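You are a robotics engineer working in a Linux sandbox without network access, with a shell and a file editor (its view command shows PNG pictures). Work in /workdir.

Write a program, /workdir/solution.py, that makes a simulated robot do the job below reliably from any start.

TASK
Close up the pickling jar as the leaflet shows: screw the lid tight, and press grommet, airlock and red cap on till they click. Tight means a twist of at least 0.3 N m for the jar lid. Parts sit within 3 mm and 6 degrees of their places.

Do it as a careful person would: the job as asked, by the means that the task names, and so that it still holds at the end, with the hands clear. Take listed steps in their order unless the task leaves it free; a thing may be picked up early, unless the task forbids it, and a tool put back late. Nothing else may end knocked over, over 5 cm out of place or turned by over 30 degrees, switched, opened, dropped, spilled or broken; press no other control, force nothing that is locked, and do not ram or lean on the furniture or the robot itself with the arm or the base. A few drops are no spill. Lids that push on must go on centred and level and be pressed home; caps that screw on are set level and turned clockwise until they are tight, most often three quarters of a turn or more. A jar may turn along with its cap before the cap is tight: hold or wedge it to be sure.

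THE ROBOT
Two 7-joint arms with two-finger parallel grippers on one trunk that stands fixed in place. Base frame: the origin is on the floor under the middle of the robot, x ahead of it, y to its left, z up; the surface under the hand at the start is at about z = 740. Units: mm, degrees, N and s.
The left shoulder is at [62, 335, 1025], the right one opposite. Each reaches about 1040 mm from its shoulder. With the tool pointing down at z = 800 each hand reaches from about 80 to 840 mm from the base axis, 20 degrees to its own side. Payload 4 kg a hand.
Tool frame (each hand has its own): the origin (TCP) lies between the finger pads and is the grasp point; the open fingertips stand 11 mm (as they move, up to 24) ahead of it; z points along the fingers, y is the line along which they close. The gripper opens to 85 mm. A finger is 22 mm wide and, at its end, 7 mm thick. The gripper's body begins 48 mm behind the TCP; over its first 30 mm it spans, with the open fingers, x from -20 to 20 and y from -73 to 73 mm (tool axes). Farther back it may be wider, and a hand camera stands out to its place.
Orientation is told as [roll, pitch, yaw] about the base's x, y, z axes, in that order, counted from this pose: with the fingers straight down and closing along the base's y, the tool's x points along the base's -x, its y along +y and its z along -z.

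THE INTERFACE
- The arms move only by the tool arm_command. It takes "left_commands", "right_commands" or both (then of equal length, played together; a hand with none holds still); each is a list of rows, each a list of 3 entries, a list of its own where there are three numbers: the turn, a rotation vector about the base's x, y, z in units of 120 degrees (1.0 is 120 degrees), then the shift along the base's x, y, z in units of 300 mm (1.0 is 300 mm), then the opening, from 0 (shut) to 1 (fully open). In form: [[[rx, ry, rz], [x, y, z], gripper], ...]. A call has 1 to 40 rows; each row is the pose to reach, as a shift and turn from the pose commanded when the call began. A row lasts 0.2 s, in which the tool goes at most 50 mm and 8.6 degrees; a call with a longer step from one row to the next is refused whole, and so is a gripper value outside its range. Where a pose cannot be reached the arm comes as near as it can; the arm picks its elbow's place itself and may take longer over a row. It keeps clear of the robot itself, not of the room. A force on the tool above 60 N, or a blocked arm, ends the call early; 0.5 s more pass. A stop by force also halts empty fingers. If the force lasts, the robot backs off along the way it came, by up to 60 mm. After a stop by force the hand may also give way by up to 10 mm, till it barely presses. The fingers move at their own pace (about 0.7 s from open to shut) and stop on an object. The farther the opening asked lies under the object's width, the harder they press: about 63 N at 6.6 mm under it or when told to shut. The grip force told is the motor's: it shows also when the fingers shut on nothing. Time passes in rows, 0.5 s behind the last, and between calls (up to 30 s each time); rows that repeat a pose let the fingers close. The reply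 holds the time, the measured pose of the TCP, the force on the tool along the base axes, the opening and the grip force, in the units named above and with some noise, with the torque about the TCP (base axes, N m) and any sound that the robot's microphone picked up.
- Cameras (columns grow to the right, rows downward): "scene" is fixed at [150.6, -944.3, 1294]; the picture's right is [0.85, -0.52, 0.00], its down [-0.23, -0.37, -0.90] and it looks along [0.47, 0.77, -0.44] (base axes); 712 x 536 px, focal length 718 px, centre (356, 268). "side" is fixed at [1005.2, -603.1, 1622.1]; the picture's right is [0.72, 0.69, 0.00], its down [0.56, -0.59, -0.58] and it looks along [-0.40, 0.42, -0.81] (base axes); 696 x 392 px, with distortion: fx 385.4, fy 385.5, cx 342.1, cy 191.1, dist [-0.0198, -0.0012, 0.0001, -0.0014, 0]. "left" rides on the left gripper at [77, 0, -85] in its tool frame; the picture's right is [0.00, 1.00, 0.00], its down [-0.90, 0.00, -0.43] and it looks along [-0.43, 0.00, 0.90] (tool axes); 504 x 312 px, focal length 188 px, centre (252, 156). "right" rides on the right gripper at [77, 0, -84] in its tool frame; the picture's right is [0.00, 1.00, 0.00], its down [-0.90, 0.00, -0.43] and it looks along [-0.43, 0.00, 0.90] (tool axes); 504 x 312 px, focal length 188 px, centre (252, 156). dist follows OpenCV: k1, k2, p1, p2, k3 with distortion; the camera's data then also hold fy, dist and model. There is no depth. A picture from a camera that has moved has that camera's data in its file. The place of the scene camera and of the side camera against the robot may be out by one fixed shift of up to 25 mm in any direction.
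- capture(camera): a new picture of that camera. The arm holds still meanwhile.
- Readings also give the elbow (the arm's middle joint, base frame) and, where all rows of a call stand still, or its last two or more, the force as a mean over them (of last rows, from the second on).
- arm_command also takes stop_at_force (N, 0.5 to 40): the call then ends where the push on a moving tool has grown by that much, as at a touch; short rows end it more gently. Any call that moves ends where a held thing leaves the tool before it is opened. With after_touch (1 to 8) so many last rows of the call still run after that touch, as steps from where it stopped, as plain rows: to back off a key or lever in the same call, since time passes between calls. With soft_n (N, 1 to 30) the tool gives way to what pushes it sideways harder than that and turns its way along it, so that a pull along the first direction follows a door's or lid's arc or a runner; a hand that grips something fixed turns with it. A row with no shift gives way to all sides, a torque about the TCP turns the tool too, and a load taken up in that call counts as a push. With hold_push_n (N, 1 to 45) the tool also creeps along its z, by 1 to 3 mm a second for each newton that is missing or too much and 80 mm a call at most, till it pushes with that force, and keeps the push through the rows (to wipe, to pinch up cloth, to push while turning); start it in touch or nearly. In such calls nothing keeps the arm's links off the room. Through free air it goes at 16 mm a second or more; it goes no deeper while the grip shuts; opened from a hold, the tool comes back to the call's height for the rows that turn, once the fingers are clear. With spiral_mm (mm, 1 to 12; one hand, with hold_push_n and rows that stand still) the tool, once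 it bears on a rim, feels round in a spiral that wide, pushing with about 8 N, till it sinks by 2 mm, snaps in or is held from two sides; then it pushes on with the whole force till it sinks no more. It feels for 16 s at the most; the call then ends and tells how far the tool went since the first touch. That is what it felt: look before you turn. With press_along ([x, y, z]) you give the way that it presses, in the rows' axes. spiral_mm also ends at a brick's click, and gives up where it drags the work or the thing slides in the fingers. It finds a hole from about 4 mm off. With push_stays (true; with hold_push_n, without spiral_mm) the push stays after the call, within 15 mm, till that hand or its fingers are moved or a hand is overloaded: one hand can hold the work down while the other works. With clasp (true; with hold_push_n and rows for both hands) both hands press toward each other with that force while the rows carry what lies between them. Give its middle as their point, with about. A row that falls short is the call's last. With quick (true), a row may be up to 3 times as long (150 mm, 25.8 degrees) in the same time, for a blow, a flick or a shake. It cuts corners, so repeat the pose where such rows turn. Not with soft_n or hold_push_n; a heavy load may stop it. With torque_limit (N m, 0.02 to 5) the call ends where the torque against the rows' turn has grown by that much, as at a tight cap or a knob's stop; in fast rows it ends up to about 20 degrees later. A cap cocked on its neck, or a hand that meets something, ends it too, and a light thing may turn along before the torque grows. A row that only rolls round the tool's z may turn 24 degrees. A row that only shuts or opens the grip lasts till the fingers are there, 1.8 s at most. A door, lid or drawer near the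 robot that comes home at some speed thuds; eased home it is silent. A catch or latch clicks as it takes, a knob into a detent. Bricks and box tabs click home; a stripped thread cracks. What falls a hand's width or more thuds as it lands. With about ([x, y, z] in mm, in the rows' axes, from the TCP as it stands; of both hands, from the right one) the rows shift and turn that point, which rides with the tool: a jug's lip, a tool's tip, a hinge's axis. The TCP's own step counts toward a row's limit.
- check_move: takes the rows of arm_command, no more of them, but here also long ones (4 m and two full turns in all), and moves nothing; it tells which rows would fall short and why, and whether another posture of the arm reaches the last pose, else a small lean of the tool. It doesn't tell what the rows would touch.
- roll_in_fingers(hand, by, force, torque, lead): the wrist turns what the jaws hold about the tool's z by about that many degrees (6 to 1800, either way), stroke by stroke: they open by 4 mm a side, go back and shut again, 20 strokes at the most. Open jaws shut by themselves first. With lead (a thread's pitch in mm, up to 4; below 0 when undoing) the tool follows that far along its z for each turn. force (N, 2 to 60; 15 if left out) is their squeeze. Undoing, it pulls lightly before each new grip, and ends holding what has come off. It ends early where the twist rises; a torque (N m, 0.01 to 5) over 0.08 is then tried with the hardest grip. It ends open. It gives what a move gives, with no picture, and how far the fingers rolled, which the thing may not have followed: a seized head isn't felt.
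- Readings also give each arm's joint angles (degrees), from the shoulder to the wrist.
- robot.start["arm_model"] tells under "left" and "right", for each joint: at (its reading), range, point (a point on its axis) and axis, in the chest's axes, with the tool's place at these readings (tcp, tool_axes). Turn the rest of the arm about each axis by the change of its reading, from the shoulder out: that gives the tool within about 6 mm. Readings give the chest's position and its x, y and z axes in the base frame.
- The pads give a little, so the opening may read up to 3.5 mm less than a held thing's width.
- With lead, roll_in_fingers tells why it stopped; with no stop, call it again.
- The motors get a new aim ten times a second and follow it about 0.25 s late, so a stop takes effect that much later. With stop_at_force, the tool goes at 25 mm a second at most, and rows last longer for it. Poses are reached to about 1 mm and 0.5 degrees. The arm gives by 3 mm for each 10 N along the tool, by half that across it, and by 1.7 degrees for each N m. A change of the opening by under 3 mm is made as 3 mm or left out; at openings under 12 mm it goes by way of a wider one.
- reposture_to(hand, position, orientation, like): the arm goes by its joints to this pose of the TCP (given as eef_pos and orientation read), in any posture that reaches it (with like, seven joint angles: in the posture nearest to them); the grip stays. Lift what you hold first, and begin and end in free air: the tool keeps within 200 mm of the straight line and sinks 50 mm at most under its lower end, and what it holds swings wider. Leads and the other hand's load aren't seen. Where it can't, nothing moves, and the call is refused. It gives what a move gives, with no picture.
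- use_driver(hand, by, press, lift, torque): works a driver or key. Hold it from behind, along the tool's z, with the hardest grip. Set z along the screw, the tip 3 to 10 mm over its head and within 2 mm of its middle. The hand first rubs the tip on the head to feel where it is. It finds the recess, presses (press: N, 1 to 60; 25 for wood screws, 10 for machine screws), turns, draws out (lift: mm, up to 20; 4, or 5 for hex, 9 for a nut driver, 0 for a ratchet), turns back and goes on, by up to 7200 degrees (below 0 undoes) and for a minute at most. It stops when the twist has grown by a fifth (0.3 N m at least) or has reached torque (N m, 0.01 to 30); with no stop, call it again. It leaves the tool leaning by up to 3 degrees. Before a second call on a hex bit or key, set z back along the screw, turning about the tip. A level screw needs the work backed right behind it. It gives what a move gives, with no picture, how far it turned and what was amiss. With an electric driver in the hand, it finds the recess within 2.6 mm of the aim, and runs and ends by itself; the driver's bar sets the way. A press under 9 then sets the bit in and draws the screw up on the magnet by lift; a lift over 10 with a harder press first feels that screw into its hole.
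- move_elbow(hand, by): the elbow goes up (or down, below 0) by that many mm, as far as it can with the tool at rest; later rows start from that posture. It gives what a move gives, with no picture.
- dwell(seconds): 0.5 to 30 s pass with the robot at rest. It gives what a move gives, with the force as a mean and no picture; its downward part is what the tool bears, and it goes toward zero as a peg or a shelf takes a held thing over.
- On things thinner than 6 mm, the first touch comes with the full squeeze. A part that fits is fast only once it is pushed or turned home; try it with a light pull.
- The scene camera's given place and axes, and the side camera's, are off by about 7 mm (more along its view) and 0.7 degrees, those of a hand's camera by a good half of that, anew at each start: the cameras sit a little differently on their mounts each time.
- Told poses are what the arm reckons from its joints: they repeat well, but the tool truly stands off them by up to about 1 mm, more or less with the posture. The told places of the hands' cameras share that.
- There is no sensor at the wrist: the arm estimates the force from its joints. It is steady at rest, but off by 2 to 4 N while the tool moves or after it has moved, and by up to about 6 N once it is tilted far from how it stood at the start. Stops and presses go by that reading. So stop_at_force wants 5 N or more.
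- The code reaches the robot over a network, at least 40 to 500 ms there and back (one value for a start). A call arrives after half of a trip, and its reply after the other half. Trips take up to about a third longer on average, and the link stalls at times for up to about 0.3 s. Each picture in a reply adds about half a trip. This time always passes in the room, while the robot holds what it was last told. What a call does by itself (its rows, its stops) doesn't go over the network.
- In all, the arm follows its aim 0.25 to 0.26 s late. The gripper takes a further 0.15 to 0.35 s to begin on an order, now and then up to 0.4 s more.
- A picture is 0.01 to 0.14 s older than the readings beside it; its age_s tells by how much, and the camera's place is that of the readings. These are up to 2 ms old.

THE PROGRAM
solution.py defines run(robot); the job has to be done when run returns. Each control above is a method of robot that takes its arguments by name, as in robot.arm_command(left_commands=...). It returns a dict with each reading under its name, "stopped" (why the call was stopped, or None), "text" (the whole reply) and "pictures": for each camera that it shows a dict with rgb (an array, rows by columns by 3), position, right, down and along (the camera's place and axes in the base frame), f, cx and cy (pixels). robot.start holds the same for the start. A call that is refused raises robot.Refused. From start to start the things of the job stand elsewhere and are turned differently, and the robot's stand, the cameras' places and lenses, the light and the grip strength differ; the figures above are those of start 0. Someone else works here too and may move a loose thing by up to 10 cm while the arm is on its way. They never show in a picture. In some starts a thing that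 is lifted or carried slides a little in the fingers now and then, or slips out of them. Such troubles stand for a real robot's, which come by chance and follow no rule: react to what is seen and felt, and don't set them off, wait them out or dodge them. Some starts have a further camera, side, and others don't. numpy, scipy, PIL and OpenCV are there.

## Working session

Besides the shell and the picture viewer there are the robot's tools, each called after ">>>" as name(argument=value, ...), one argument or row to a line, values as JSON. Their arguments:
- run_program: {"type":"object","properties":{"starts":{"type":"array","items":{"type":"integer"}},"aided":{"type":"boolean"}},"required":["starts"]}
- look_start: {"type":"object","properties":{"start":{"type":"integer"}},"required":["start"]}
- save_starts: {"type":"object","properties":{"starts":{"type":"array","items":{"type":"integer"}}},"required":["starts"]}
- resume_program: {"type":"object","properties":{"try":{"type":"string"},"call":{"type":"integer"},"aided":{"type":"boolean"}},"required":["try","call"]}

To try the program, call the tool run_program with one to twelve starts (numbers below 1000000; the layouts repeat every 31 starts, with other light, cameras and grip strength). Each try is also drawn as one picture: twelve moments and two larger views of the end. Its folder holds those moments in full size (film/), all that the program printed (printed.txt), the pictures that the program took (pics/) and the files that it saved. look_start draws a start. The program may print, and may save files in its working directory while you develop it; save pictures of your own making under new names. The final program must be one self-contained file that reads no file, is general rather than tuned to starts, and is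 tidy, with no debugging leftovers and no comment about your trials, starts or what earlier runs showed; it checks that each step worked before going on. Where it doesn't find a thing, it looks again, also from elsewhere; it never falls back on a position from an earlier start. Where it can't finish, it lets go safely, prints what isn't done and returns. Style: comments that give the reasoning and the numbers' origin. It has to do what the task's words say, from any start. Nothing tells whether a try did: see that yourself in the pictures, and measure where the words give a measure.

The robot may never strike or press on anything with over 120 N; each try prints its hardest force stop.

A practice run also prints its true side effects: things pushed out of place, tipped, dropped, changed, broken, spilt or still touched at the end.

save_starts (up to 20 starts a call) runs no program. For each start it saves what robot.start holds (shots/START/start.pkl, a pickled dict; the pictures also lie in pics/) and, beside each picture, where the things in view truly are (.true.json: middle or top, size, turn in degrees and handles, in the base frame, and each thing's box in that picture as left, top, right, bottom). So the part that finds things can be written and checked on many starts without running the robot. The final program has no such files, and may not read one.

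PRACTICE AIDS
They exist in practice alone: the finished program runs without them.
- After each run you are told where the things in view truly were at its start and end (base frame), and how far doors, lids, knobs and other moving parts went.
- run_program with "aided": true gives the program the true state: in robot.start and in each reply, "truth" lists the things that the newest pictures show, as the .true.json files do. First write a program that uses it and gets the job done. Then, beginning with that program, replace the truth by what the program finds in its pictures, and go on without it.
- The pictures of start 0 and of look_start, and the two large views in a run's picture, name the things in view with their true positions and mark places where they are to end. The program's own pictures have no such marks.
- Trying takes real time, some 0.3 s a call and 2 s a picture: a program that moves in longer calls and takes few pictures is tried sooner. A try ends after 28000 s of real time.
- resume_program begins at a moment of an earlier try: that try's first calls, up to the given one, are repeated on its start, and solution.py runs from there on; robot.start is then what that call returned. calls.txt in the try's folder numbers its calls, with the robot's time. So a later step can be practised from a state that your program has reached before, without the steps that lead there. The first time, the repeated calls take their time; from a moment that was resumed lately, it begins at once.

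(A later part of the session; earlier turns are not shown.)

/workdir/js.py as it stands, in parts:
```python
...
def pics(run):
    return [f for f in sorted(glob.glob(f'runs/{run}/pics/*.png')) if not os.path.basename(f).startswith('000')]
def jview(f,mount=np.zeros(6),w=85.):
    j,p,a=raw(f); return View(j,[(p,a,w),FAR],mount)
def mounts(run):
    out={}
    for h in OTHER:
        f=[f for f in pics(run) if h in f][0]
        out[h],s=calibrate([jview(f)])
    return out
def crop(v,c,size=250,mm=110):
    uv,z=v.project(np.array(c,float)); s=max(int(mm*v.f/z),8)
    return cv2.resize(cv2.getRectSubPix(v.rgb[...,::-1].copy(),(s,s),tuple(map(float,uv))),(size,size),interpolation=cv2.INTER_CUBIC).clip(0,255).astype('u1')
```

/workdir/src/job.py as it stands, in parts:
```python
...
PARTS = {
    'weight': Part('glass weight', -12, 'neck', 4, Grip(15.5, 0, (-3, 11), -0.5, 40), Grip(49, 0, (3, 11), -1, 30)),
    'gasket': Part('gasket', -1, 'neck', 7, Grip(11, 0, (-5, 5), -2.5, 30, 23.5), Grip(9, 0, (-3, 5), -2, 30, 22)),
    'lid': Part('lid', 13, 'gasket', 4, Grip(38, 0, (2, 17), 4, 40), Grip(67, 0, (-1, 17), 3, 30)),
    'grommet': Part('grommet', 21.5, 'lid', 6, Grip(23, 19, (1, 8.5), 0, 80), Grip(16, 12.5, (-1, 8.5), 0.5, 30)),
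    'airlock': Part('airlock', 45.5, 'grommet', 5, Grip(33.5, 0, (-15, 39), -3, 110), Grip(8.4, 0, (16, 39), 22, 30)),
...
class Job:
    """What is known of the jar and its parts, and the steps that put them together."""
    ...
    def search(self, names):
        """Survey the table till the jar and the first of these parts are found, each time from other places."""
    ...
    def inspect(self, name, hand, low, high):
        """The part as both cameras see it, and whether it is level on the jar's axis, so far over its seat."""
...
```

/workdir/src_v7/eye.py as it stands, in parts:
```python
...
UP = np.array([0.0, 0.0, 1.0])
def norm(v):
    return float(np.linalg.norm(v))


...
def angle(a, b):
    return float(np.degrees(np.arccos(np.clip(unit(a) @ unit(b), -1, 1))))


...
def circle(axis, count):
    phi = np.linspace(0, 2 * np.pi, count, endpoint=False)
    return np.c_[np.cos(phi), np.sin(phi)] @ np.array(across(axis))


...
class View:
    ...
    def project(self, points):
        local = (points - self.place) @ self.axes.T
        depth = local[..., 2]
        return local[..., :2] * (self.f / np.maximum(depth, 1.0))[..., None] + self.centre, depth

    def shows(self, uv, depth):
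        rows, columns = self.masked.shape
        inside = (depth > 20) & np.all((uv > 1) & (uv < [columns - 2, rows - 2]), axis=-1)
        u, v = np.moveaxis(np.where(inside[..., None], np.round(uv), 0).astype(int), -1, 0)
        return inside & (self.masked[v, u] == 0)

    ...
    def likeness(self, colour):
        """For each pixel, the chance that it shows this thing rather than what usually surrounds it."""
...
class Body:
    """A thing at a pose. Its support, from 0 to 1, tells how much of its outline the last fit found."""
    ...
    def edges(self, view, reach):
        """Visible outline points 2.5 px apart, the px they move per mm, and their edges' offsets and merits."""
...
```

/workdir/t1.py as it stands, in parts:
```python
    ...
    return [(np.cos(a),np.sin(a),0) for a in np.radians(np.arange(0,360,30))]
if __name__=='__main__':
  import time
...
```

>>> run_program(
  starts=[511644,923881,666211,531169,921830,217403,596933,827385,150583,622510,71606,554437],
  aided=false,
)

```text
start 511644: the program ran to its end; ended at 693 s after 298 calls; force stops 0; side effects: none; picture: runs/027_start511644/film.png
truly, at the start (base frame, mm): glass weight middle [739.0, 209.0, 759.0], turned 178.0 degrees; jar gasket middle [575.0, 42.0, 750.0], turned 60.0 degrees; float cup middle [739.0, -437.0, 750.0], turned -117.0 degrees; jar lid middle [729.0, 30.0, 762.0], turned -102.0 degrees; grommet middle [570.0, -92.0, 748.0], turned 47.0 degrees; airlock middle [508.0, -242.0, 756.0], turned 98.0 degrees; airlock cap middle [712.0, -246.0, 754.0], turned 79.0 degrees; lid board middle [662.0, 152.0, 744.0], turned -104.0 degrees; airlock board middle [635.0, -320.0, 757.0], turned -94.0 degrees; pickling jar middle [700.0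, -100.0, 797.0], turned -90.0 degrees; spout middle [576.0, -625.0, 801.0], turned -90.0 degrees; pickling jar leaflet middle [910.0, 117.0, 873.0], turned -90.0 degrees
truly, at the end (base frame, mm): glass weight middle [699.0, -100.0, 843.0], turned 159.0 degrees; jar gasket middle [700.0, -101.0, 854.0], turned 38.0 degrees; float cup middle [698.0, -102.0, 914.0], turned 154.0 degrees; jar lid middle [700.0, -100.0, 860.0], turned -118.0 degrees; grommet middle [700.0, -100.0, 877.0], turned 45.0 degrees; airlock middle [700.0, -100.0, 901.0], turned -168.0 degrees; airlock cap middle [700.0, -100.0, 938.0], turned 89.0 degrees; spout middle [576.0, -625.0, 801.0], turned -90.0 degrees; airlock board middle [636.0, -319.0, 757.0], turned -95.0 degrees; inlet elbow middle [589.0, -685.0, 766.0], turned -90.0 degrees; carbon cartridge middle [685.0, -595.0, 785.0], turned -90.0 degrees; fittings board middle [595.0, -710.0, 751.0], turned -90.0 degrees; drain stopper middle [595.0, -740.0, 762.0], turned -90.0 degrees; mineral cartridge middle [695.0, -665.0, 785.0], turned -90.0 degrees
float cup: it moved while the hand was on its way
The jar is closed up.

start 923881: the program ran to its end; ended at 574 s after 287 calls; force stops 0; side effects: none; picture: runs/027_start923881/film.png
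truly, at the start (base frame, mm): glass weight middle [751.0, 92.0, 759.0], turned 138.0 degrees; jar gasket middle [535.0, 103.0, 745.0], turned -113.0 degrees; float cup middle [771.0, -469.0, 756.0], turned -63.0 degrees; jar lid middle [728.0, 180.0, 765.0], turned 108.0 degrees; grommet middle [593.0, -71.0, 748.0], turned 76.0 degrees; airlock middle [588.0, -140.0, 757.0], turned 28.0 degrees; airlock cap middle [626.0, -302.0, 754.0], turned 179.0 degrees; lid board middle [654.0, 159.0, 744.0], turned -73.0 degrees; pickling jar middle [700.0, -100.0, 797.0], turned -90.0 degrees; airlock board middle [690.0, -321.0, 757.0], turned -79.0 degrees; spout middle [576.0, -625.0, 801.0], turned -90.0 degrees
truly, at the end (base frame, mm): glass weight middle [699.0, -99.0, 843.0], turned 115.0 degrees; jar gasket middle [700.0, -99.0, 854.0], turned -138.0 degrees; float cup middle [701.0, -101.0, 914.0], turned 21.0 degrees; jar lid middle [700.0, -100.0, 860.0], turned 80.0 degrees; grommet middle [700.0, -100.0, 877.0], turned 73.0 degrees; airlock middle [700.0, -100.0, 901.0], turned 130.0 degrees; airlock cap middle [700.0, -100.0, 938.0], turned -154.0 degrees; spout middle [576.0, -625.0, 801.0], turned -90.0 degrees; inlet elbow middle [589.0, -685.0, 766.0], turned -90.0 degrees; carbon cartridge middle [685.0, -595.0, 785.0], turned -90.0 degrees; airlock board middle [690.0, -321.0, 757.0], turned -79.0 degrees; fittings board middle [595.0, -710.0, 751.0], turned -90.0 degrees; drain stopper middle [595.0, -740.0, 762.0], turned -90.0 degrees; mineral cartridge middle [695.0, -665.0, 785.0], turned -90.0 degrees
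The jar is closed up.

start 666211: the program ran to its end; ended at 620 s after 305 calls; force stops 0; side effects: none; picture: runs/027_start666211/film.png
truly, at the start (base frame, mm): glass weight middle [575.0, -200.0, 751.0], turned -176.0 degrees; jar gasket middle [665.0, 268.0, 753.0], turned -12.0 degrees; float cup middle [730.0, -11.0, 750.0], turned 124.0 degrees; jar lid middle [600.0, 30.0, 761.0], turned 110.0 degrees; grommet middle [726.0, -209.0, 748.0], turned -42.0 degrees; airlock middle [523.0, -307.0, 757.0], turned 158.0 degrees; airlock cap middle [636.0, -470.0, 753.0], turned -125.0 degrees; airlock board middle [699.0, -377.0, 757.0], turned -93.0 degrees; pickling jar middle [700.0, -100.0, 797.0], turned -90.0 degrees; lid board middle [693.0, 166.0, 744.0], turned -86.0 degrees; spout middle [576.0, -625.0, 801.0], turned -90.0 degrees
truly, at the end (base frame, mm): glass weight middle [700.0, -100.0, 843.0], turned -167.0 degrees; jar gasket middle [700.0, -101.0, 854.0], turned -32.0 degrees; float cup middle [700.0, -101.0, 914.0], turned 63.0 degrees; jar lid middle [700.0, -100.0, 860.0], turned 96.0 degrees; grommet middle [700.0, -100.0, 877.0], turned -69.0 degrees; airlock middle [700.0, -100.0, 901.0], turned -150.0 degrees; airlock cap middle [700.0, -100.0, 938.0], turned -82.0 degrees; spout middle [576.0, -625.0, 801.0], turned -90.0 degrees; inlet elbow middle [589.0, -685.0, 766.0], turned -90.0 degrees; carbon cartridge middle [685.0, -595.0, 785.0], turned -90.0 degrees; airlock board middle [699.0, -377.0, 757.0], turned -93.0 degrees; fittings board middle [595.0, -710.0, 751.0], turned -90.0 degrees; drain stopper middle [595.0, -740.0, 762.0], turned -90.0 degrees; mineral cartridge middle [695.0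, -665.0, 785.0], turned -90.0 degrees
The jar is closed up.

start 531169: the program ran to its end; ended at 586 s after 307 calls; force stops 0; side effects: none; picture: runs/027_start531169/film.png
truly, at the start (base frame, mm): glass weight middle [632.0, 4.0, 756.0], turned -117.0 degrees; jar gasket middle [626.0, 239.0, 753.0], turned 41.0 degrees; float cup middle [636.0, -260.0, 764.0], turned -111.0 degrees; jar lid middle [587.0, -99.0, 757.0], turned 167.0 degrees; grommet middle [759.0, 28.0, 756.0], turned 143.0 degrees; airlock middle [731.0, -440.0, 765.0], turned 179.0 degrees; airlock cap middle [733.0, -231.0, 751.0], turned 135.0 degrees; lid board middle [670.0, 130.0, 744.0], turned -90.0 degrees; pickling jar middle [700.0, -100.0, 797.0], turned -90.0 degrees
truly, at the end (base frame, mm): glass weight middle [700.0, -99.0, 843.0], turned -103.0 degrees; jar gasket middle [700.0, -100.0, 854.0], turned 20.0 degrees; float cup middle [699.0, -100.0, 914.0], turned -81.0 degrees; jar lid middle [700.0, -100.0, 860.0], turned 156.0 degrees; grommet middle [700.0, -100.0, 877.0], turned 116.0 degrees; airlock middle [700.0, -100.0, 901.0], turned -153.0 degrees; airlock cap middle [700.0, -100.0, 938.0], turned 115.0 degrees; spout middle [576.0, -625.0, 801.0], turned -90.0 degrees; inlet elbow middle [589.0, -685.0, 766.0], turned -90.0 degrees; carbon cartridge middle [685.0, -595.0, 785.0], turned -90.0 degrees; fittings board middle [595.0, -710.0, 751.0], turned -90.0 degrees; airlock board middle [718.0, -340.0, 757.0], turned -90.0 degrees; drain stopper middle [595.0, -740.0, 762.0], turned -90.0 degrees; mineral cartridge middle [695.0, -665.0, 785.0], turned -90.0 degrees
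The jar is closed up.

start 921830: the program ran to its end; ended at 569 s after 291 calls; force stops 0; side effects: none; picture: runs/027_start921830/film.png
truly, at the start (base frame, mm): glass weight middle [639.0, -63.0, 759.0], turned -36.0 degrees; jar gasket middle [677.0, 136.0, 753.0], turned 42.0 degrees; float cup middle [569.0, -238.0, 756.0], turned 94.0 degrees; jar lid middle [524.0, 105.0, 761.0], turned -27.0 degrees; grommet middle [746.0, -307.0, 748.0], turned -169.0 degrees; airlock middle [567.0, -535.0, 757.0], turned -155.0 degrees; airlock cap middle [715.0, -574.0, 750.0], turned -32.0 degrees; spout middle [576.0, -725.0, 801.0], turned -90.0 degrees; lid board middle [657.0, 40.0, 744.0], turned -84.0 degrees; airlock board middle [696.0, -456.0, 757.0], turned -90.0 degrees; carbon cartridge middle [685.0, -695.0, 785.0], turned -90.0 degrees; pickling jar middle [700.0, -200.0, 797.0], turned -90.0 degrees; inlet elbow middle [589.0, -785.0, 766.0], turned -90.0 degrees
truly, at the end (base frame, mm): glass weight middle [700.0, -201.0, 843.0], turned -43.0 degrees; jar gasket middle [700.0, -201.0, 854.0], turned 35.0 degrees; float cup middle [700.0, -201.0, 914.0], turned 104.0 degrees; jar lid middle [700.0, -200.0, 860.0], turned -57.0 degrees; grommet middle [700.0, -200.0, 877.0], turned -177.0 degrees; airlock middle [700.0, -200.0, 901.0], turned -98.0 degrees; airlock cap middle [700.0, -200.0, 938.0], turned 16.0 degrees; airlock board middle [696.0, -456.0, 757.0], turned -90.0 degrees; spout middle [576.0, -725.0, 801.0], turned -90.0 degrees; pickling jar middle [700.0, -200.0, 797.0], turned -94.0 degrees; carbon cartridge middle [685.0, -695.0, 785.0], turned -90.0 degrees
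The jar is closed up.

start 217403: the program ran to its end; ended at 668 s after 380 calls; force stops 0; side effects: none; picture: runs/027_start217403/film.png
truly, at the start (base frame, mm): glass weight middle [558.0, 132.0, 757.0], turned -83.0 degrees; jar gasket middle [604.0, 24.0, 753.0], turned -100.0 degrees; float cup middle [790.0, -284.0, 756.0], turned -157.0 degrees; jar lid middle [541.0, -130.0, 757.0], turned 109.0 degrees; grommet middle [686.0, -463.0, 756.0], turned 171.0 degrees; airlock middle [751.0, -572.0, 757.0], turned -16.0 degrees; airlock cap middle [594.0, -319.0, 746.0], turned -33.0 degrees; airlock board middle [649.0, -481.0, 757.0], turned -70.0 degrees; spout middle [576.0, -725.0, 801.0], turned -90.0 degrees; pickling jar middle [700.0, -200.0, 797.0], turned -90.0 degrees; carbon cartridge middle [685.0, -695.0, 785.0], turned -90.0 degrees
truly, at the end (base frame, mm): glass weight middle [699.0, -199.0, 843.0], turned -102.0 degrees; jar gasket middle [700.0, -200.0, 854.0], turned -106.0 degrees; float cup middle [699.0, -200.0, 914.0], turned -175.0 degrees; jar lid middle [700.0, -200.0, 860.0], turned 111.0 degrees; grommet middle [700.0, -200.0, 877.0], turned -140.0 degrees; airlock middle [700.0, -200.0, 901.0], turned 174.0 degrees; airlock cap middle [700.0, -200.0, 939.0], turned 132.0 degrees; airlock board middle [641.0, -473.0, 757.0], turned -64.0 degrees; spout middle [576.0, -725.0, 801.0], turned -90.0 degrees; pickling jar middle [700.0, -200.0, 797.0], turned -94.0 degrees; carbon cartridge middle [685.0, -695.0, 785.0], turned -90.0 degrees
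red cap: it sits askew
red cap: it sits askew
red cap: it sits askew
red cap: it sits askew
red cap: it sits askew
red cap: it sits askew
Not done: red cap

start 596933: the program ran to its end; ended at 647 s after 348 calls; force stops 0; side effects: none; picture: runs/027_start596933/film.png
truly, at the start (base frame, mm): glass weight middle [579.0, -146.0, 751.0], turned -155.0 degrees; jar gasket middle [562.0, 79.0, 753.0], turned 177.0 degrees; float cup middle [679.0, -87.0, 756.0], turned 172.0 degrees; jar lid middle [558.0, -14.0, 764.0], turned -178.0 degrees; grommet middle [551.0, -223.0, 748.0], turned 12.0 degrees; airlock middle [673.0, -313.0, 765.0], turned 36.0 degrees; airlock cap middle [622.0, -470.0, 754.0], turned -45.0 degrees; spout middle [576.0, -725.0, 801.0], turned -90.0 degrees; airlock board middle [707.0, -397.0, 757.0], turned -88.0 degrees; carbon cartridge middle [685.0, -695.0, 785.0], turned -90.0 degrees; lid board middle [651.0, 67.0, 744.0], turned -81.0 degrees; pickling jar middle [700.0, -200.0, 797.0], turned -90.0 degrees; inlet elbow middle [589.0, -785.0, 766.0], turned -90.0 degrees
truly, at the end (base frame, mm): glass weight middle [699.0, -199.0, 843.0], turned -141.0 degrees; jar gasket middle [700.0, -201.0, 854.0], turned 154.0 degrees; float cup middle [700.0, -200.0, 914.0], turned -178.0 degrees; jar lid middle [700.0, -200.0, 860.0], turned 155.0 degrees; grommet middle [700.0, -200.0, 877.0], turned 28.0 degrees; airlock middle [700.0, -200.0, 901.0], turned -152.0 degrees; airlock cap middle [700.0, -200.0, 938.0], turned -3.0 degrees; spout middle [576.0, -725.0, 801.0], turned -90.0 degrees; airlock board middle [707.0, -397.0, 757.0], turned -88.0 degrees; pickling jar middle [700.0, -200.0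, 797.0], turned -94.0 degrees; carbon cartridge middle [685.0, -695.0, 785.0], turned -90.0 degrees
glass weight: the glass weight slipped out of the fingers
lid: the lid slipped out of the fingers
The jar is closed up.

start 827385: the program ran to its end; ended at 608 s after 359 calls; force stops 0; side effects: none; picture: runs/027_start827385/film.png
truly, at the start (base frame, mm): glass weight middle [760.0, 17.0, 759.0], turned 179.0 degrees; jar gasket middle [551.0, 6.0, 749.0], turned -70.0 degrees; float cup middle [573.0, -102.0, 756.0], turned 98.0 degrees; jar lid middle [725.0, 148.0, 765.0], turned 4.0 degrees; grommet middle [690.0, -357.0, 756.0], turned -125.0 degrees; airlock middle [751.0, -194.0, 757.0], turned -151.0 degrees; airlock cap middle [663.0, -450.0, 754.0], turned -11.0 degrees; spout middle [576.0, -625.0, 801.0], turned -90.0 degrees; carbon cartridge middle [685.0, -595.0, 785.0], turned -90.0 degrees; airlock board middle [680.0, -364.0, 757.0], turned -101.0 degrees; inlet elbow middle [589.0, -685.0, 766.0], turned -90.0 degrees; mineral cartridge middle [695.0, -665.0, 785.0], turned -90.0 degrees; fittings board middle [595.0, -710.0, 751.0], turned -90.0 degrees; drain stopper middle [595.0, -740.0, 762.0], turned -90.0 degrees; sediment cartridge middle [685.0, -735.0, 785.0], turned -90.0 degrees; tap knob middle [595.0, -790.0, 758.0], turned -90.0 degrees
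truly, at the end (base frame, mm): glass weight middle [700.0, -100.0, 843.0], turned 177.0 degrees; jar gasket middle [700.0, -101.0, 854.0], turned -68.0 degrees; float cup middle [698.0, -101.0, 914.0], turned 96.0 degrees; jar lid middle [700.0, -100.0, 860.0], turned -11.0 degrees; grommet middle [700.0, -100.0, 877.0], turned -86.0 degrees; airlock middle [700.0, -100.0, 901.0], turned -128.0 degrees; airlock cap middle [700.0, -100.0, 938.0], turned 31.0 degrees; spout middle [576.0, -625.0, 801.0], turned -90.0 degrees; airlock board middle [680.0, -364.0, 757.0], turned -101.0 degrees; inlet elbow middle [589.0, -685.0, 766.0], turned -90.0 degrees; carbon cartridge middle [685.0, -595.0, 785.0], turned -90.0 degrees; fittings board middle [595.0, -710.0, 751.0], turned -90.0 degrees; drain stopper middle [595.0, -740.0, 762.0], turned -90.0 degrees; mineral cartridge middle [695.0, -665.0, 785.0], turned -90.0 degrees
The jar is closed up.

start 150583: the program ran to its end; ended at 725 s after 395 calls; force stops 0; side effects: none; picture: runs/027_start150583/film.png
truly, at the start (base frame, mm): glass weight middle [603.0, 239.0, 759.0], turned 142.0 degrees; jar gasket middle [753.0, 243.0, 753.0], turned -117.0 degrees; float cup middle [545.0, -174.0, 756.0], turned 6.0 degrees; jar lid middle [575.0, -77.0, 757.0], turned 55.0 degrees; grommet middle [770.0, -485.0, 748.0], turned 2.0 degrees; airlock middle [588.0, -451.0, 757.0], turned -154.0 degrees; airlock cap middle [576.0, -377.0, 751.0], turned 79.0 degrees; lid board middle [659.0, 158.0, 744.0], turned -95.0 degrees; airlock board middle [681.0, -304.0, 757.0], turned -99.0 degrees; pickling jar middle [700.0, -100.0, 797.0], turned -90.0 degrees
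truly, at the end (base frame, mm): glass weight middle [700.0, -99.0, 843.0], turned 121.0 degrees; jar gasket middle [700.0, -100.0, 854.0], turned -139.0 degrees; float cup middle [700.0, -100.0, 914.0], turned 19.0 degrees; jar lid middle [700.0, -100.0, 860.0], turned 43.0 degrees; grommet middle [700.0, -100.0, 877.0], turned 72.0 degrees; airlock middle [700.0, -100.0, 901.0], turned 57.0 degrees; airlock cap middle [700.0, -100.0, 938.0], turned 121.0 degrees; spout middle [576.0, -625.0, 801.0], turned -90.0 degrees; inlet elbow middle [589.0, -685.0, 766.0], turned -90.0 degrees; carbon cartridge middle [685.0, -595.0, 785.0], turned -90.0 degrees; airlock board middle [681.0, -304.0, 757.0], turned -99.0 degrees; fittings board middle [595.0, -710.0, 751.0], turned -90.0 degrees; drain stopper middle [595.0, -740.0, 762.0], turned -90.0 degrees; mineral cartridge middle [695.0, -665.0, 785.0], turned -90.0 degrees
grommet: it does not go in
The jar is closed up.

start 622510: the program ran to its end; ended at 538 s after 249 calls; force stops 0; side effects: none; picture: runs/027_start622510/film.png
truly, at the start (base frame, mm): glass weight middle [586.0, -197.0, 751.0], turned -20.0 degrees; jar gasket middle [666.0, 107.0, 753.0], turned 165.0 degrees; float cup middle [536.0, -339.0, 750.0], turned -98.0 degrees; jar lid middle [573.0, -109.0, 757.0], turned -166.0 degrees; grommet middle [547.0, -317.0, 750.0], turned 48.0 degrees; airlock middle [753.0, -244.0, 757.0], turned -93.0 degrees; airlock cap middle [612.0, -413.0, 754.0], turned 142.0 degrees; spout middle [576.0, -675.0, 801.0], turned -90.0 degrees; inlet elbow middle [589.0, -735.0, 766.0], turned -90.0 degrees; carbon cartridge middle [685.0, -645.0, 785.0], turned -90.0 degrees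; fittings board middle [595.0, -760.0, 751.0], turned -90.0 degrees; drain stopper middle [595.0, -790.0, 762.0], turned -90.0 degrees; mineral cartridge middle [695.0, -715.0, 785.0], turned -90.0 degrees; lid board middle [676.0, 56.0, 744.0], turned -90.0 degrees; pickling jar middle [700.0, -150.0, 797.0], turned -90.0 degrees; sediment cartridge middle [685.0, -785.0, 785.0], turned -90.0 degrees
truly, at the end (base frame, mm): glass weight middle [699.0, -150.0, 843.0], turned -11.0 degrees; jar gasket middle [701.0, -150.0, 854.0], turned 155.0 degrees; float cup middle [536.0, -339.0, 750.0], turned -98.0 degrees; jar lid middle [700.0, -150.0, 860.0], turned -179.0 degrees; grommet middle [547.0, -317.0, 750.0], turned 48.0 degrees; airlock middle [753.0, -244.0, 757.0], turned -93.0 degrees; airlock cap middle [612.0, -413.0, 754.0], turned 142.0 degrees; airlock board middle [635.0, -401.0, 757.0], turned -97.0 degrees; spout middle [576.0, -675.0, 801.0], turned -90.0 degrees; carbon cartridge middle [685.0, -645.0, 785.0], turned -90.0 degrees; inlet elbow middle [589.0, -735.0, 766.0], turned -90.0 degrees; fittings board middle [595.0, -760.0, 751.0], turned -90.0 degrees
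grommet: it is not where it was seen
grommet: it is not where it was seen
grommet: it is not where it was seen
grommet: it is not where it was seen
grommet: no grip on it can be reached
grommet: it is not where it was seen
Not done: grommet, airlock, float cup, red cap

start 71606: the program ran to its end; ended at 610 s after 304 calls; force stops 0; side effects: none; picture: runs/027_start71606/film.png
truly, at the start (base frame, mm): glass weight middle [741.0, 70.0, 759.0], turned -6.0 degrees; jar gasket middle [574.0, 70.0, 750.0], turned -105.0 degrees; float cup middle [524.0, -269.0, 756.0], turned -130.0 degrees; jar lid middle [746.0, 228.0, 765.0], turned 56.0 degrees; grommet middle [582.0, -87.0, 748.0], turned 21.0 degrees; airlock middle [776.0, -416.0, 757.0], turned -22.0 degrees; airlock cap middle [579.0, -478.0, 750.0], turned 56.0 degrees; airlock board middle [660.0, -372.0, 757.0], turned -83.0 degrees; spout middle [576.0, -625.0, 801.0], turned -90.0 degrees; carbon cartridge middle [685.0, -595.0, 785.0], turned -90.0 degrees; pickling jar middle [700.0, -100.0, 797.0], turned -90.0 degrees; inlet elbow middle [589.0, -685.0, 766.0], turned -90.0 degrees; mineral cartridge middle [695.0, -665.0, 785.0], turned -90.0 degrees; fittings board middle [595.0, -710.0, 751.0], turned -90.0 degrees; valve leaflet middle [921.0, -320.0, 873.0], turned 90.0 degrees
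truly, at the end (base frame, mm): glass weight middle [700.0, -99.0, 843.0], turned -12.0 degrees; jar gasket middle [700.0, -101.0, 854.0], turned -128.0 degrees; float cup middle [700.0, -100.0, 914.0], turned -119.0 degrees; jar lid middle [700.0, -100.0, 860.0], turned 25.0 degrees; grommet middle [700.0, -100.0, 877.0], turned 19.0 degrees; airlock middle [700.0, -100.0, 901.0], turned -105.0 degrees; airlock cap middle [700.0, -100.0, 939.0], turned 162.0 degrees; spout middle [576.0, -625.0, 801.0], turned -90.0 degrees; airlock board middle [657.0, -371.0, 757.0], turned -83.0 degrees; inlet elbow middle [589.0, -685.0, 766.0], turned -90.0 degrees; carbon cartridge middle [685.0, -595.0, 785.0], turned -90.0 degrees; fittings board middle [595.0, -710.0, 751.0], turned -90.0 degrees; drain stopper middle [595.0, -740.0, 762.0], turned -90.0 degrees; mineral cartridge middle [695.0, -665.0, 785.0], turned -90.0 degrees
The jar is closed up.

start 554437: the program ran to its end; ended at 775 s after 369 calls; force stops 0; side effects: none; picture: runs/027_start554437/film.png
truly, at the start (base frame, mm): glass weight middle [710.0, 225.0, 759.0], turned -75.0 degrees; jar gasket middle [686.0, 137.0, 753.0], turned -156.0 degrees; float cup middle [793.0, -379.0, 756.0], turned 58.0 degrees; jar lid middle [536.0, 89.0, 765.0], turned -14.0 degrees; grommet middle [551.0, -227.0, 748.0], turned -97.0 degrees; airlock middle [699.0, -317.0, 765.0], turned -120.0 degrees; airlock cap middle [577.0, -138.0, 746.0], turned 67.0 degrees; airlock board middle [670.0, -330.0, 757.0], turned -90.0 degrees; spout middle [576.0, -625.0, 801.0], turned -90.0 degrees; carbon cartridge middle [685.0, -595.0, 785.0], turned -90.0 degrees; pickling jar middle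 [700.0, -100.0, 797.0], turned -90.0 degrees; lid board middle [645.0, 132.0, 744.0], turned -100.0 degrees; inlet elbow middle [589.0, -685.0, 766.0], turned -90.0 degrees; mineral cartridge middle [695.0, -665.0, 785.0], turned -90.0 degrees
truly, at the end (base frame, mm): glass weight middle [699.0, -100.0, 843.0], turned -98.0 degrees; jar gasket middle [700.0, -101.0, 854.0], turned 175.0 degrees; float cup middle [698.0, -101.0, 914.0], turned 97.0 degrees; jar lid middle [700.0, -100.0, 860.0], turned -45.0 degrees; grommet middle [700.0, -100.0, 877.0], turned -68.0 degrees; airlock middle [700.0, -100.0, 901.0], turned 131.0 degrees; airlock cap middle [700.0, -100.0, 938.0], turned 63.0 degrees; spout middle [576.0, -625.0, 801.0], turned -90.0 degrees; airlock board middle [670.0, -330.0, 757.0], turned -90.0 degrees; inlet elbow middle [589.0, -685.0, 766.0], turned -90.0 degrees; carbon cartridge middle [685.0, -595.0, 785.0], turned -90.0 degrees; fittings board middle [595.0, -710.0, 751.0], turned -90.0 degrees; drain stopper middle [595.0, -740.0, 762.0], turned -90.0 degrees; mineral cartridge middle [695.0, -665.0, 785.0], turned -90.0 degrees
airlock: it moved while the hand was on its way
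airlock: it is not where it was seen
red cap: it does not click
The jar is closed up.
```

```bash
cd /workdir; cat > capj.py <<'EOF'
from js import *
import sys
run=sys.argv[1]; y=float(sys.argv[2]); M=mounts(run); print(M)
P=pics(run); ims=[]
for f in P[-int(sys.argv[3]):]:
    h='left' if 'left' in f else 'right'
    v=jview(f,M[h]); im=crop(v,[700,y,935],200,80); cv2.putText(im,f[-13:-4].lstrip('/'),(3,14),0,.5,(0,255,255)); ims.append(im)
while len(ims)%10: ims.append(ims[0]*0)
cv2.imwrite('v/a.png',np.vstack([np.hstack(ims[i:i+10]) for i in range(0,len(ims),10)]))
EOF
python capj.py 027_start217403 -200 50
```

```text
{'left': array([ 0.28,  2.24,  3.62,  0.3 , -0.3 , -0.18]), 'right': array([-1.28, -4.41,  1.02, -0.08, -0.4 ,  0.16])}
```

View /workdir/v/a.png

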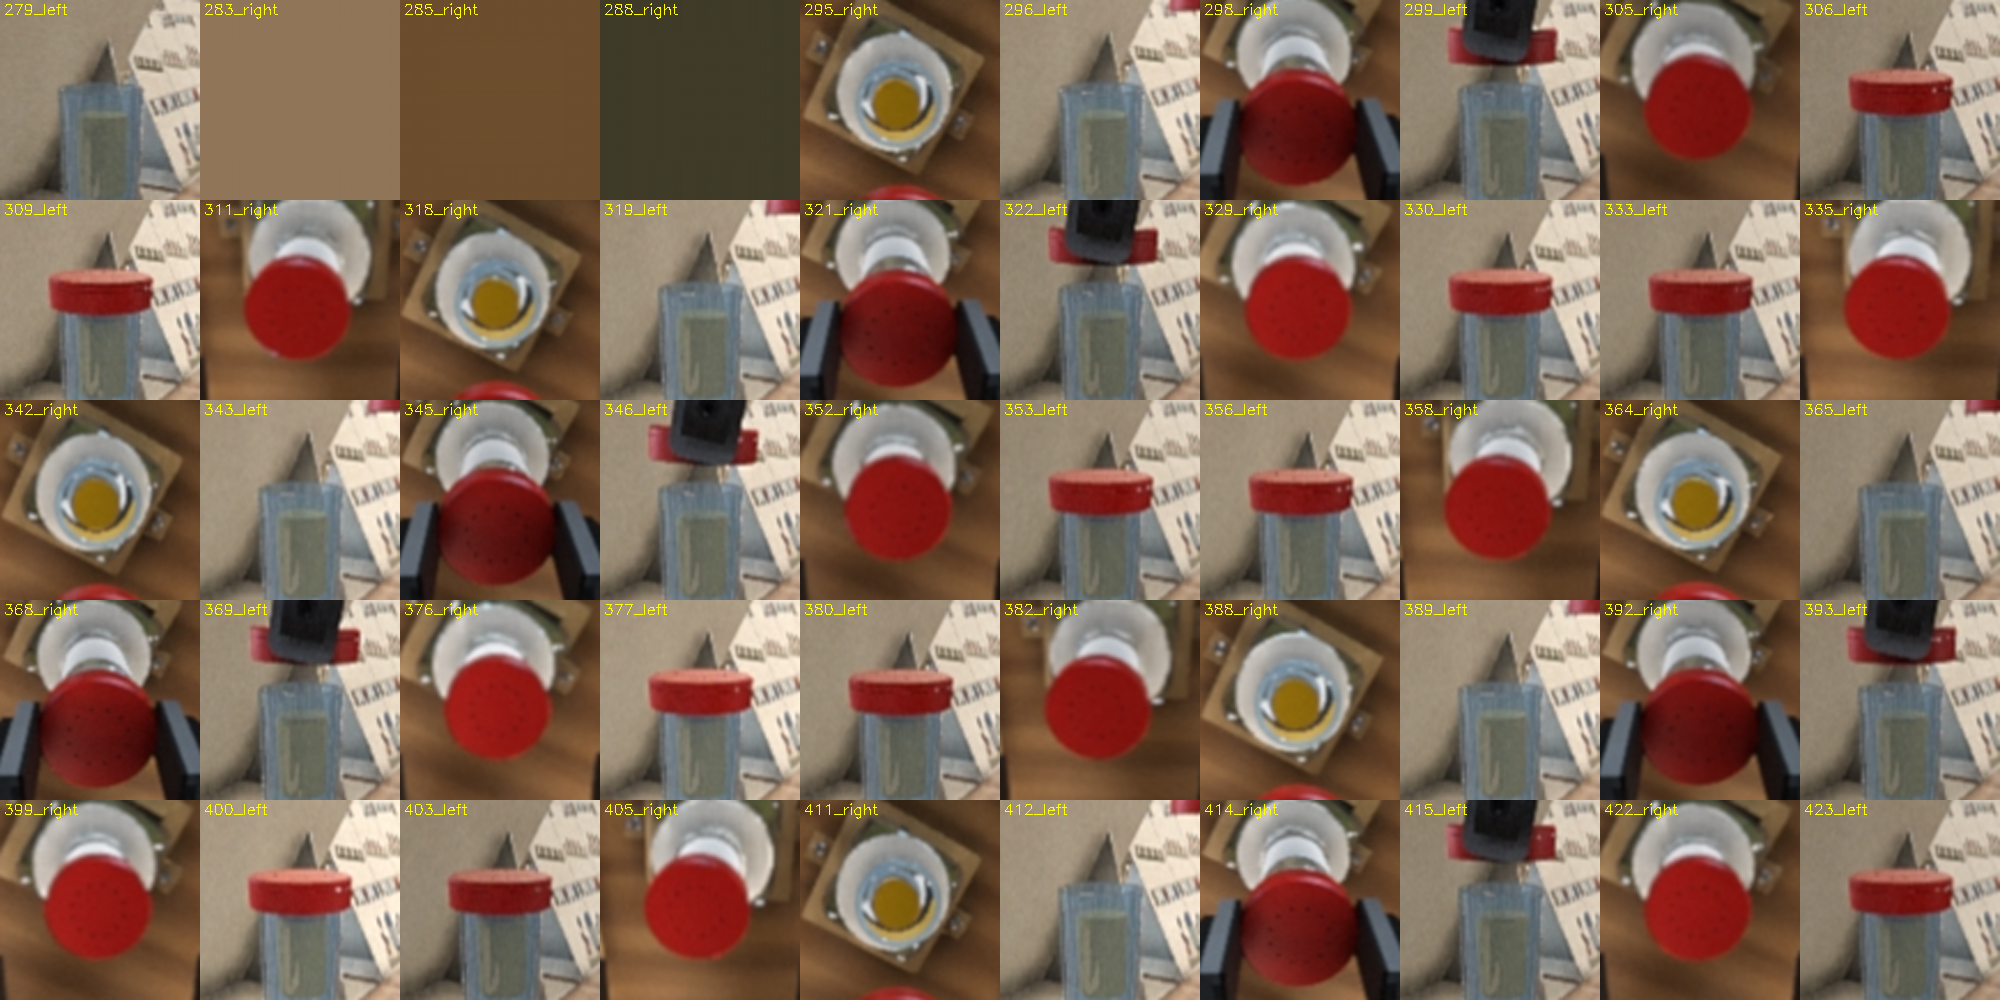

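```bash
cd /workdir; cat t1.py | head -50; cat > capk.py <<'EOF'
from js import *
import sys
def draw(v,b,size=300,mm=70):
    uv0,z=v.project(b.centre); s=max(int(mm*v.f/z),8); im=crop(v,b.centre,size,mm).copy()
    e=b.edges(v,2.5)
    if e:
        uv,_=v.project(e[0])
        for p,m in zip(uv,e[3]): cv2.circle(im,tuple(np.round((p-uv0)*size/s+size/2).astype(int)),2,(0,255,0) if m>.3 else (255,0,255),-1)
    return im
def mkjob(run,y):
    j=Job.__new__(Job); j.rim=np.array([700,y,855.]); j.table=740
    j.stack={n:Body(n,j.rim+PARTS[n].seat*UP) for n in('weight','gasket','grommet','airlock','cup')}; j.stack['lid']=Body('lid',[700,y,860]); j.stack['neck']=Body('neck',j.rim-11.5*UP)
    return j
if __name__=='__main__':
  ims=[]
  for run,y,pairs in(('027_start217403',-200,[(305,306),(329,330),(352,353),(376,377),(399,400),(422,423)]),('026_start115647',-150,[(367,368),(390,391)])):
    M=mounts(run)
    for a,b in pairs:
        j=mkjob(run,y); V={'right':jview(f'runs/{run}/pics/{a}_right.png',M['right'],53.),'left':jview(f'runs/{run}/pics/{b}_left.png',M['left'])}
        for v in V.values(): v.hiding=list(j.stack.values())
        j.look=lambda h:V[h]
        body,ok=j.inspect('cap','right',0,4)
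        print(a,ok,body.centre-j.rim-82.5*UP,body.axis,round(angle(body.axis,UP),1),round(body.support,2))
        ims.append(np.vstack([draw(v,body,250) for v in V.values()]+[cv2.resize(cv2.getRectSubPix(V['left'].likeness('cap')*255,(70,70),tuple(map(float,V['left'].project(body.centre)[0]))),(250,250)).astype('u1')[...,None].repeat(3,2)]))
  cv2.imwrite('v/a.png',np.hstack(ims))
EOF
python capk.py; grep -h "inspect .* cap " runs/019*/dbg.txt runs/02[12]*/dbg.txt | awk '{print $4,$8,$10,$12}' | tr '\n' ';'
```

```text
from cal import *
NM={'weight':'glass weight','gasket':'jar gasket','lid':'jar lid','grommet':'grommet','airlock':'airlock','cup':'float cup','cap':'airlock cap','neck':'pickling jar'}
def draw(v,b,size=180,hiding=(),zoom=None):
    uv,z=v.project(b.centre); s=zoom or (max(max(2*r for _,_,r in b.solids),max(h for _,h,_ in b.solids)*2)*1.15+18)*v.f/z
    s=max(8,min(int(s),400)); k=size/s
    im=cv2.resize(cv2.getRectSubPix(v.rgb[...,::-1].copy(),(s,s),tuple(map(float,uv))),(size,size),interpolation=cv2.INTER_CUBIC).clip(0,255).astype('u1')
    e=b.edges(v,2.5)
    if e:
        for p,o,m in zip(v.project(e[0])[0],e[2],e[3]):
            q=(p-uv)*k+size/2-.5; cv2.circle(im,tuple((q*16).astype(int)),12,(0,255,0) if abs(o)<.8 and m>.3 else (255,0,255),-1,cv2.LINE_AA,4)
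    return im
def axes_for(tilt):
    if tilt<40: return [UP]
    if tilt>140: return [-UP]
    return [(np.cos(a),np.sin(a),0) for a in np.radians(np.arange(0,360,30))]
if __name__=='__main__':
  import time
  D=load(); ims=[]
  for k,l in list(D.items())[:8]:
    for n,N in NM.items():
        es=[e for e in l if e['tag'].endswith(N)] if n!='neck' else [l[1],l[-1]]
        t=truth(es[-1])[N]; c=np.array(t['centre'])
        if n=='neck': c[2]=842.5
        vs=[mkview(e) for e in es]; t0=time.time()
        b=max((Body(n,c,a).fit(vs) for a in axes_for(t['tilt'])),key=lambda b:b.support)
        print(k[-3:],n,np.round(b.centre-c,1),round(angle(b.axis,UP),1),t['tilt'],round(b.support,2),round(time.time()-t0,2)) if k[-1] in '45' else 0
        ims+=[draw(v,b,120) for v in vs]
  grid(ims,16)
305 False [-0.7  -0.59 -0.88] [ 0.06 -0.1   0.99] 7.0 0.54
329 False [-1.05 -0.56 -0.88] [ 0.06 -0.11  0.99] 7.1 0.57
352 False [-1.16 -0.72 -0.81] [ 0.07 -0.1   0.99] 7.0 0.56
376 False [-0.83 -0.38 -0.9 ] [ 0.07 -0.1   0.99] 7.1 0.57
399 False [-0.53 -0.39 -0.78] [ 0.07 -0.1   0.99] 7.0 0.58
422 False [-1.08 -0.52 -0.71] [ 0.07 -0.1   0.99] 7.0 0.54
367 True [-0.51 -0.1   0.21] [ 0.07 -0.08  0.99] 6.0 0.61
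390 True [-0.33 -0.01  1.95] [0.   0.01 1.  ] 0.8 0.64
True 0.4 0.77 [-0.1,-0.1,1.4];True 0.2 0.77 [0.2,0.1,2.0];True 0.3 0.75 [0.4,-0.2,1.9];True 0.6 0.69 [0.6,-0.2,1.5];True 0.4 0.78 [0.1,0.2,1.5];True 0.4 0.77 [-0.1,-0.1,1.1];True 1.5 0.74 [0.4,0.2,1.0];True 0.4 0.80 [-0.0,-0.0,1.5];True 0.9 0.68 [-0.1,-0.3,0.7];True 6.2 0.62 [-0.4,-0.5,-0.9];True 0.8 0.68 [-0.1,-0.3,2.2];True 0.3 0.74 [0.7,0.4,1.7];True 0.3 0.72 [0.3,-0.0,1.0];True 0.5 0.71 [-0.1,-0.2,2.0];True 0.4 0.71 [0.2,-0.1,1.5];True 0.6 0.76 [0.2,-0.2,1.4];True 0.4 0.75 [-0.0,-0.0,1.8];True 0.3 0.82 [-0.3,-0.1,1.7];True 0.7 0.78 [0.2,-0.6,1.5];True 0.3 0.74 [-0.2,-0.0,2.5];True 0.3 0.72 [-0.2,-0.3,1.5];True 0.1 0.71 [0.2,0.3,1.3];True 0.1 0.77 [0.1,-0.0,1.3];True 0.1 0.73 [0.0,-0.2,1.7];
```

View /workdir/v/a.png

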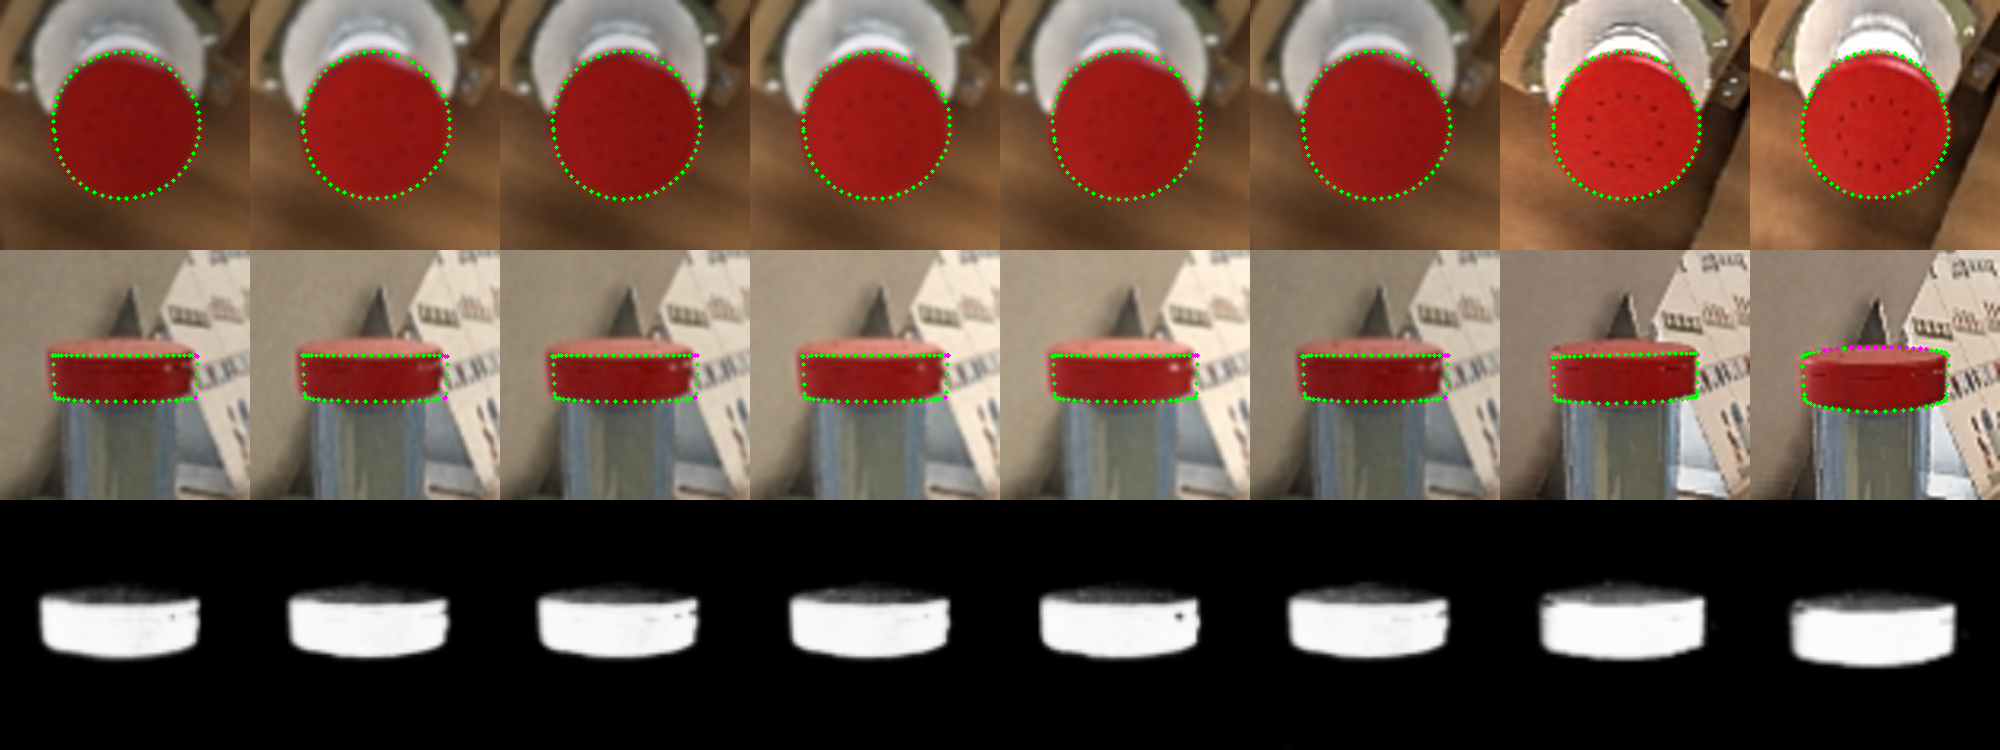

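```bash
cd /workdir; python - <<'EOF'
import glob,re,collections,numpy as np
D=collections.defaultdict(list)
for f in sorted(glob.glob('runs/01[3-9]*/dbg.txt')+glob.glob('runs/02*/dbg.txt')):
    for l in open(f):
        m=re.search(r'inspect (True|False) (\w+) \[.*?\] tilt (\S+) sup (\S+)(.*?) off \[(.*?)\]',l)
        if m and int(f[5:8])>=15: D[m[2]].append((m[1],float(m[3]),float(m[4]),np.array(eval(m[6])),f[5:-8],m[5]))
for n,L in D.items():
    T=[x for x in L if x[0]=='True']
    print(n,len(L),'tilt top',sorted(round(x[1],1) for x in T)[-6:],'sup low',sorted(x[2] for x in T)[:5],'xy top',sorted(round(float(np.hypot(*x[3][:2])),1) for x in T)[-4:],'z',sorted(x[3][2].item() for x in T)[:3],sorted(x[3][2].item() for x in T)[-3:])
    for x in L:
        if x[0]=='False' and x[2]>.2: print('    F',x[1:])
EOF
```

```text
Traceback (most recent call last):
  File "<stdin>", line 6, in <module>
ValueError: could not convert string to float: '0.50/119'
```

```bash
cd /workdir; P=runs/027_start622510/pics; ls $P | grep png | tail -52 | tr '\n' ' '; cat > grj.py <<'EOF'
from js import *
run='027_start622510'; M=mounts(run); ims=[]
for f in pics(run):
    h='left' if 'left' in f else 'right'
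    v=jview(f,M[h]); c=np.array([545,-325,750.])
    if not v.shows(*v.project(c)) or norm(v.place-c)>420: continue
    im=crop(v,c,200,90); cv2.putText(im,f[-13:-4].lstrip('/'),(3,14),0,.5,(0,255,255)); ims.append(im)
while len(ims)%10: ims.append(ims[0]*0)
cv2.imwrite('v/a.png',np.vstack([np.hstack(ims[i:i+10]) for i in range(0,len(ims),10)]))
EOF
python grj.py
```

```text
107_right.png 108_left.png 117_right.png 118_left.png 120_right.png 121_left.png 123_right.png 124_left.png 132_right.png 133_left.png 135_right.png 136_left.png 179_right.png 180_left.png 184_right.png 187_right.png 188_left.png 194_right.png 196_right.png 200_left.png 202_left.png 206_right.png 208_right.png 211_right.png 212_left.png 217_right.png 219_right.png 222_left.png 225_left.png 228_right.png 232_right.png 233_left.png 237_right.png 239_right.png 243_left.png 245_left.png 248_right.png 252_right.png 253_left.png 256_right.png 257_left.png 261_right.png 263_right.png 267_left.png 269_left.png 272_right.png 274_right.png 278_left.png 280_left.png 283_right.png 285_right.png 287_right.png 
```

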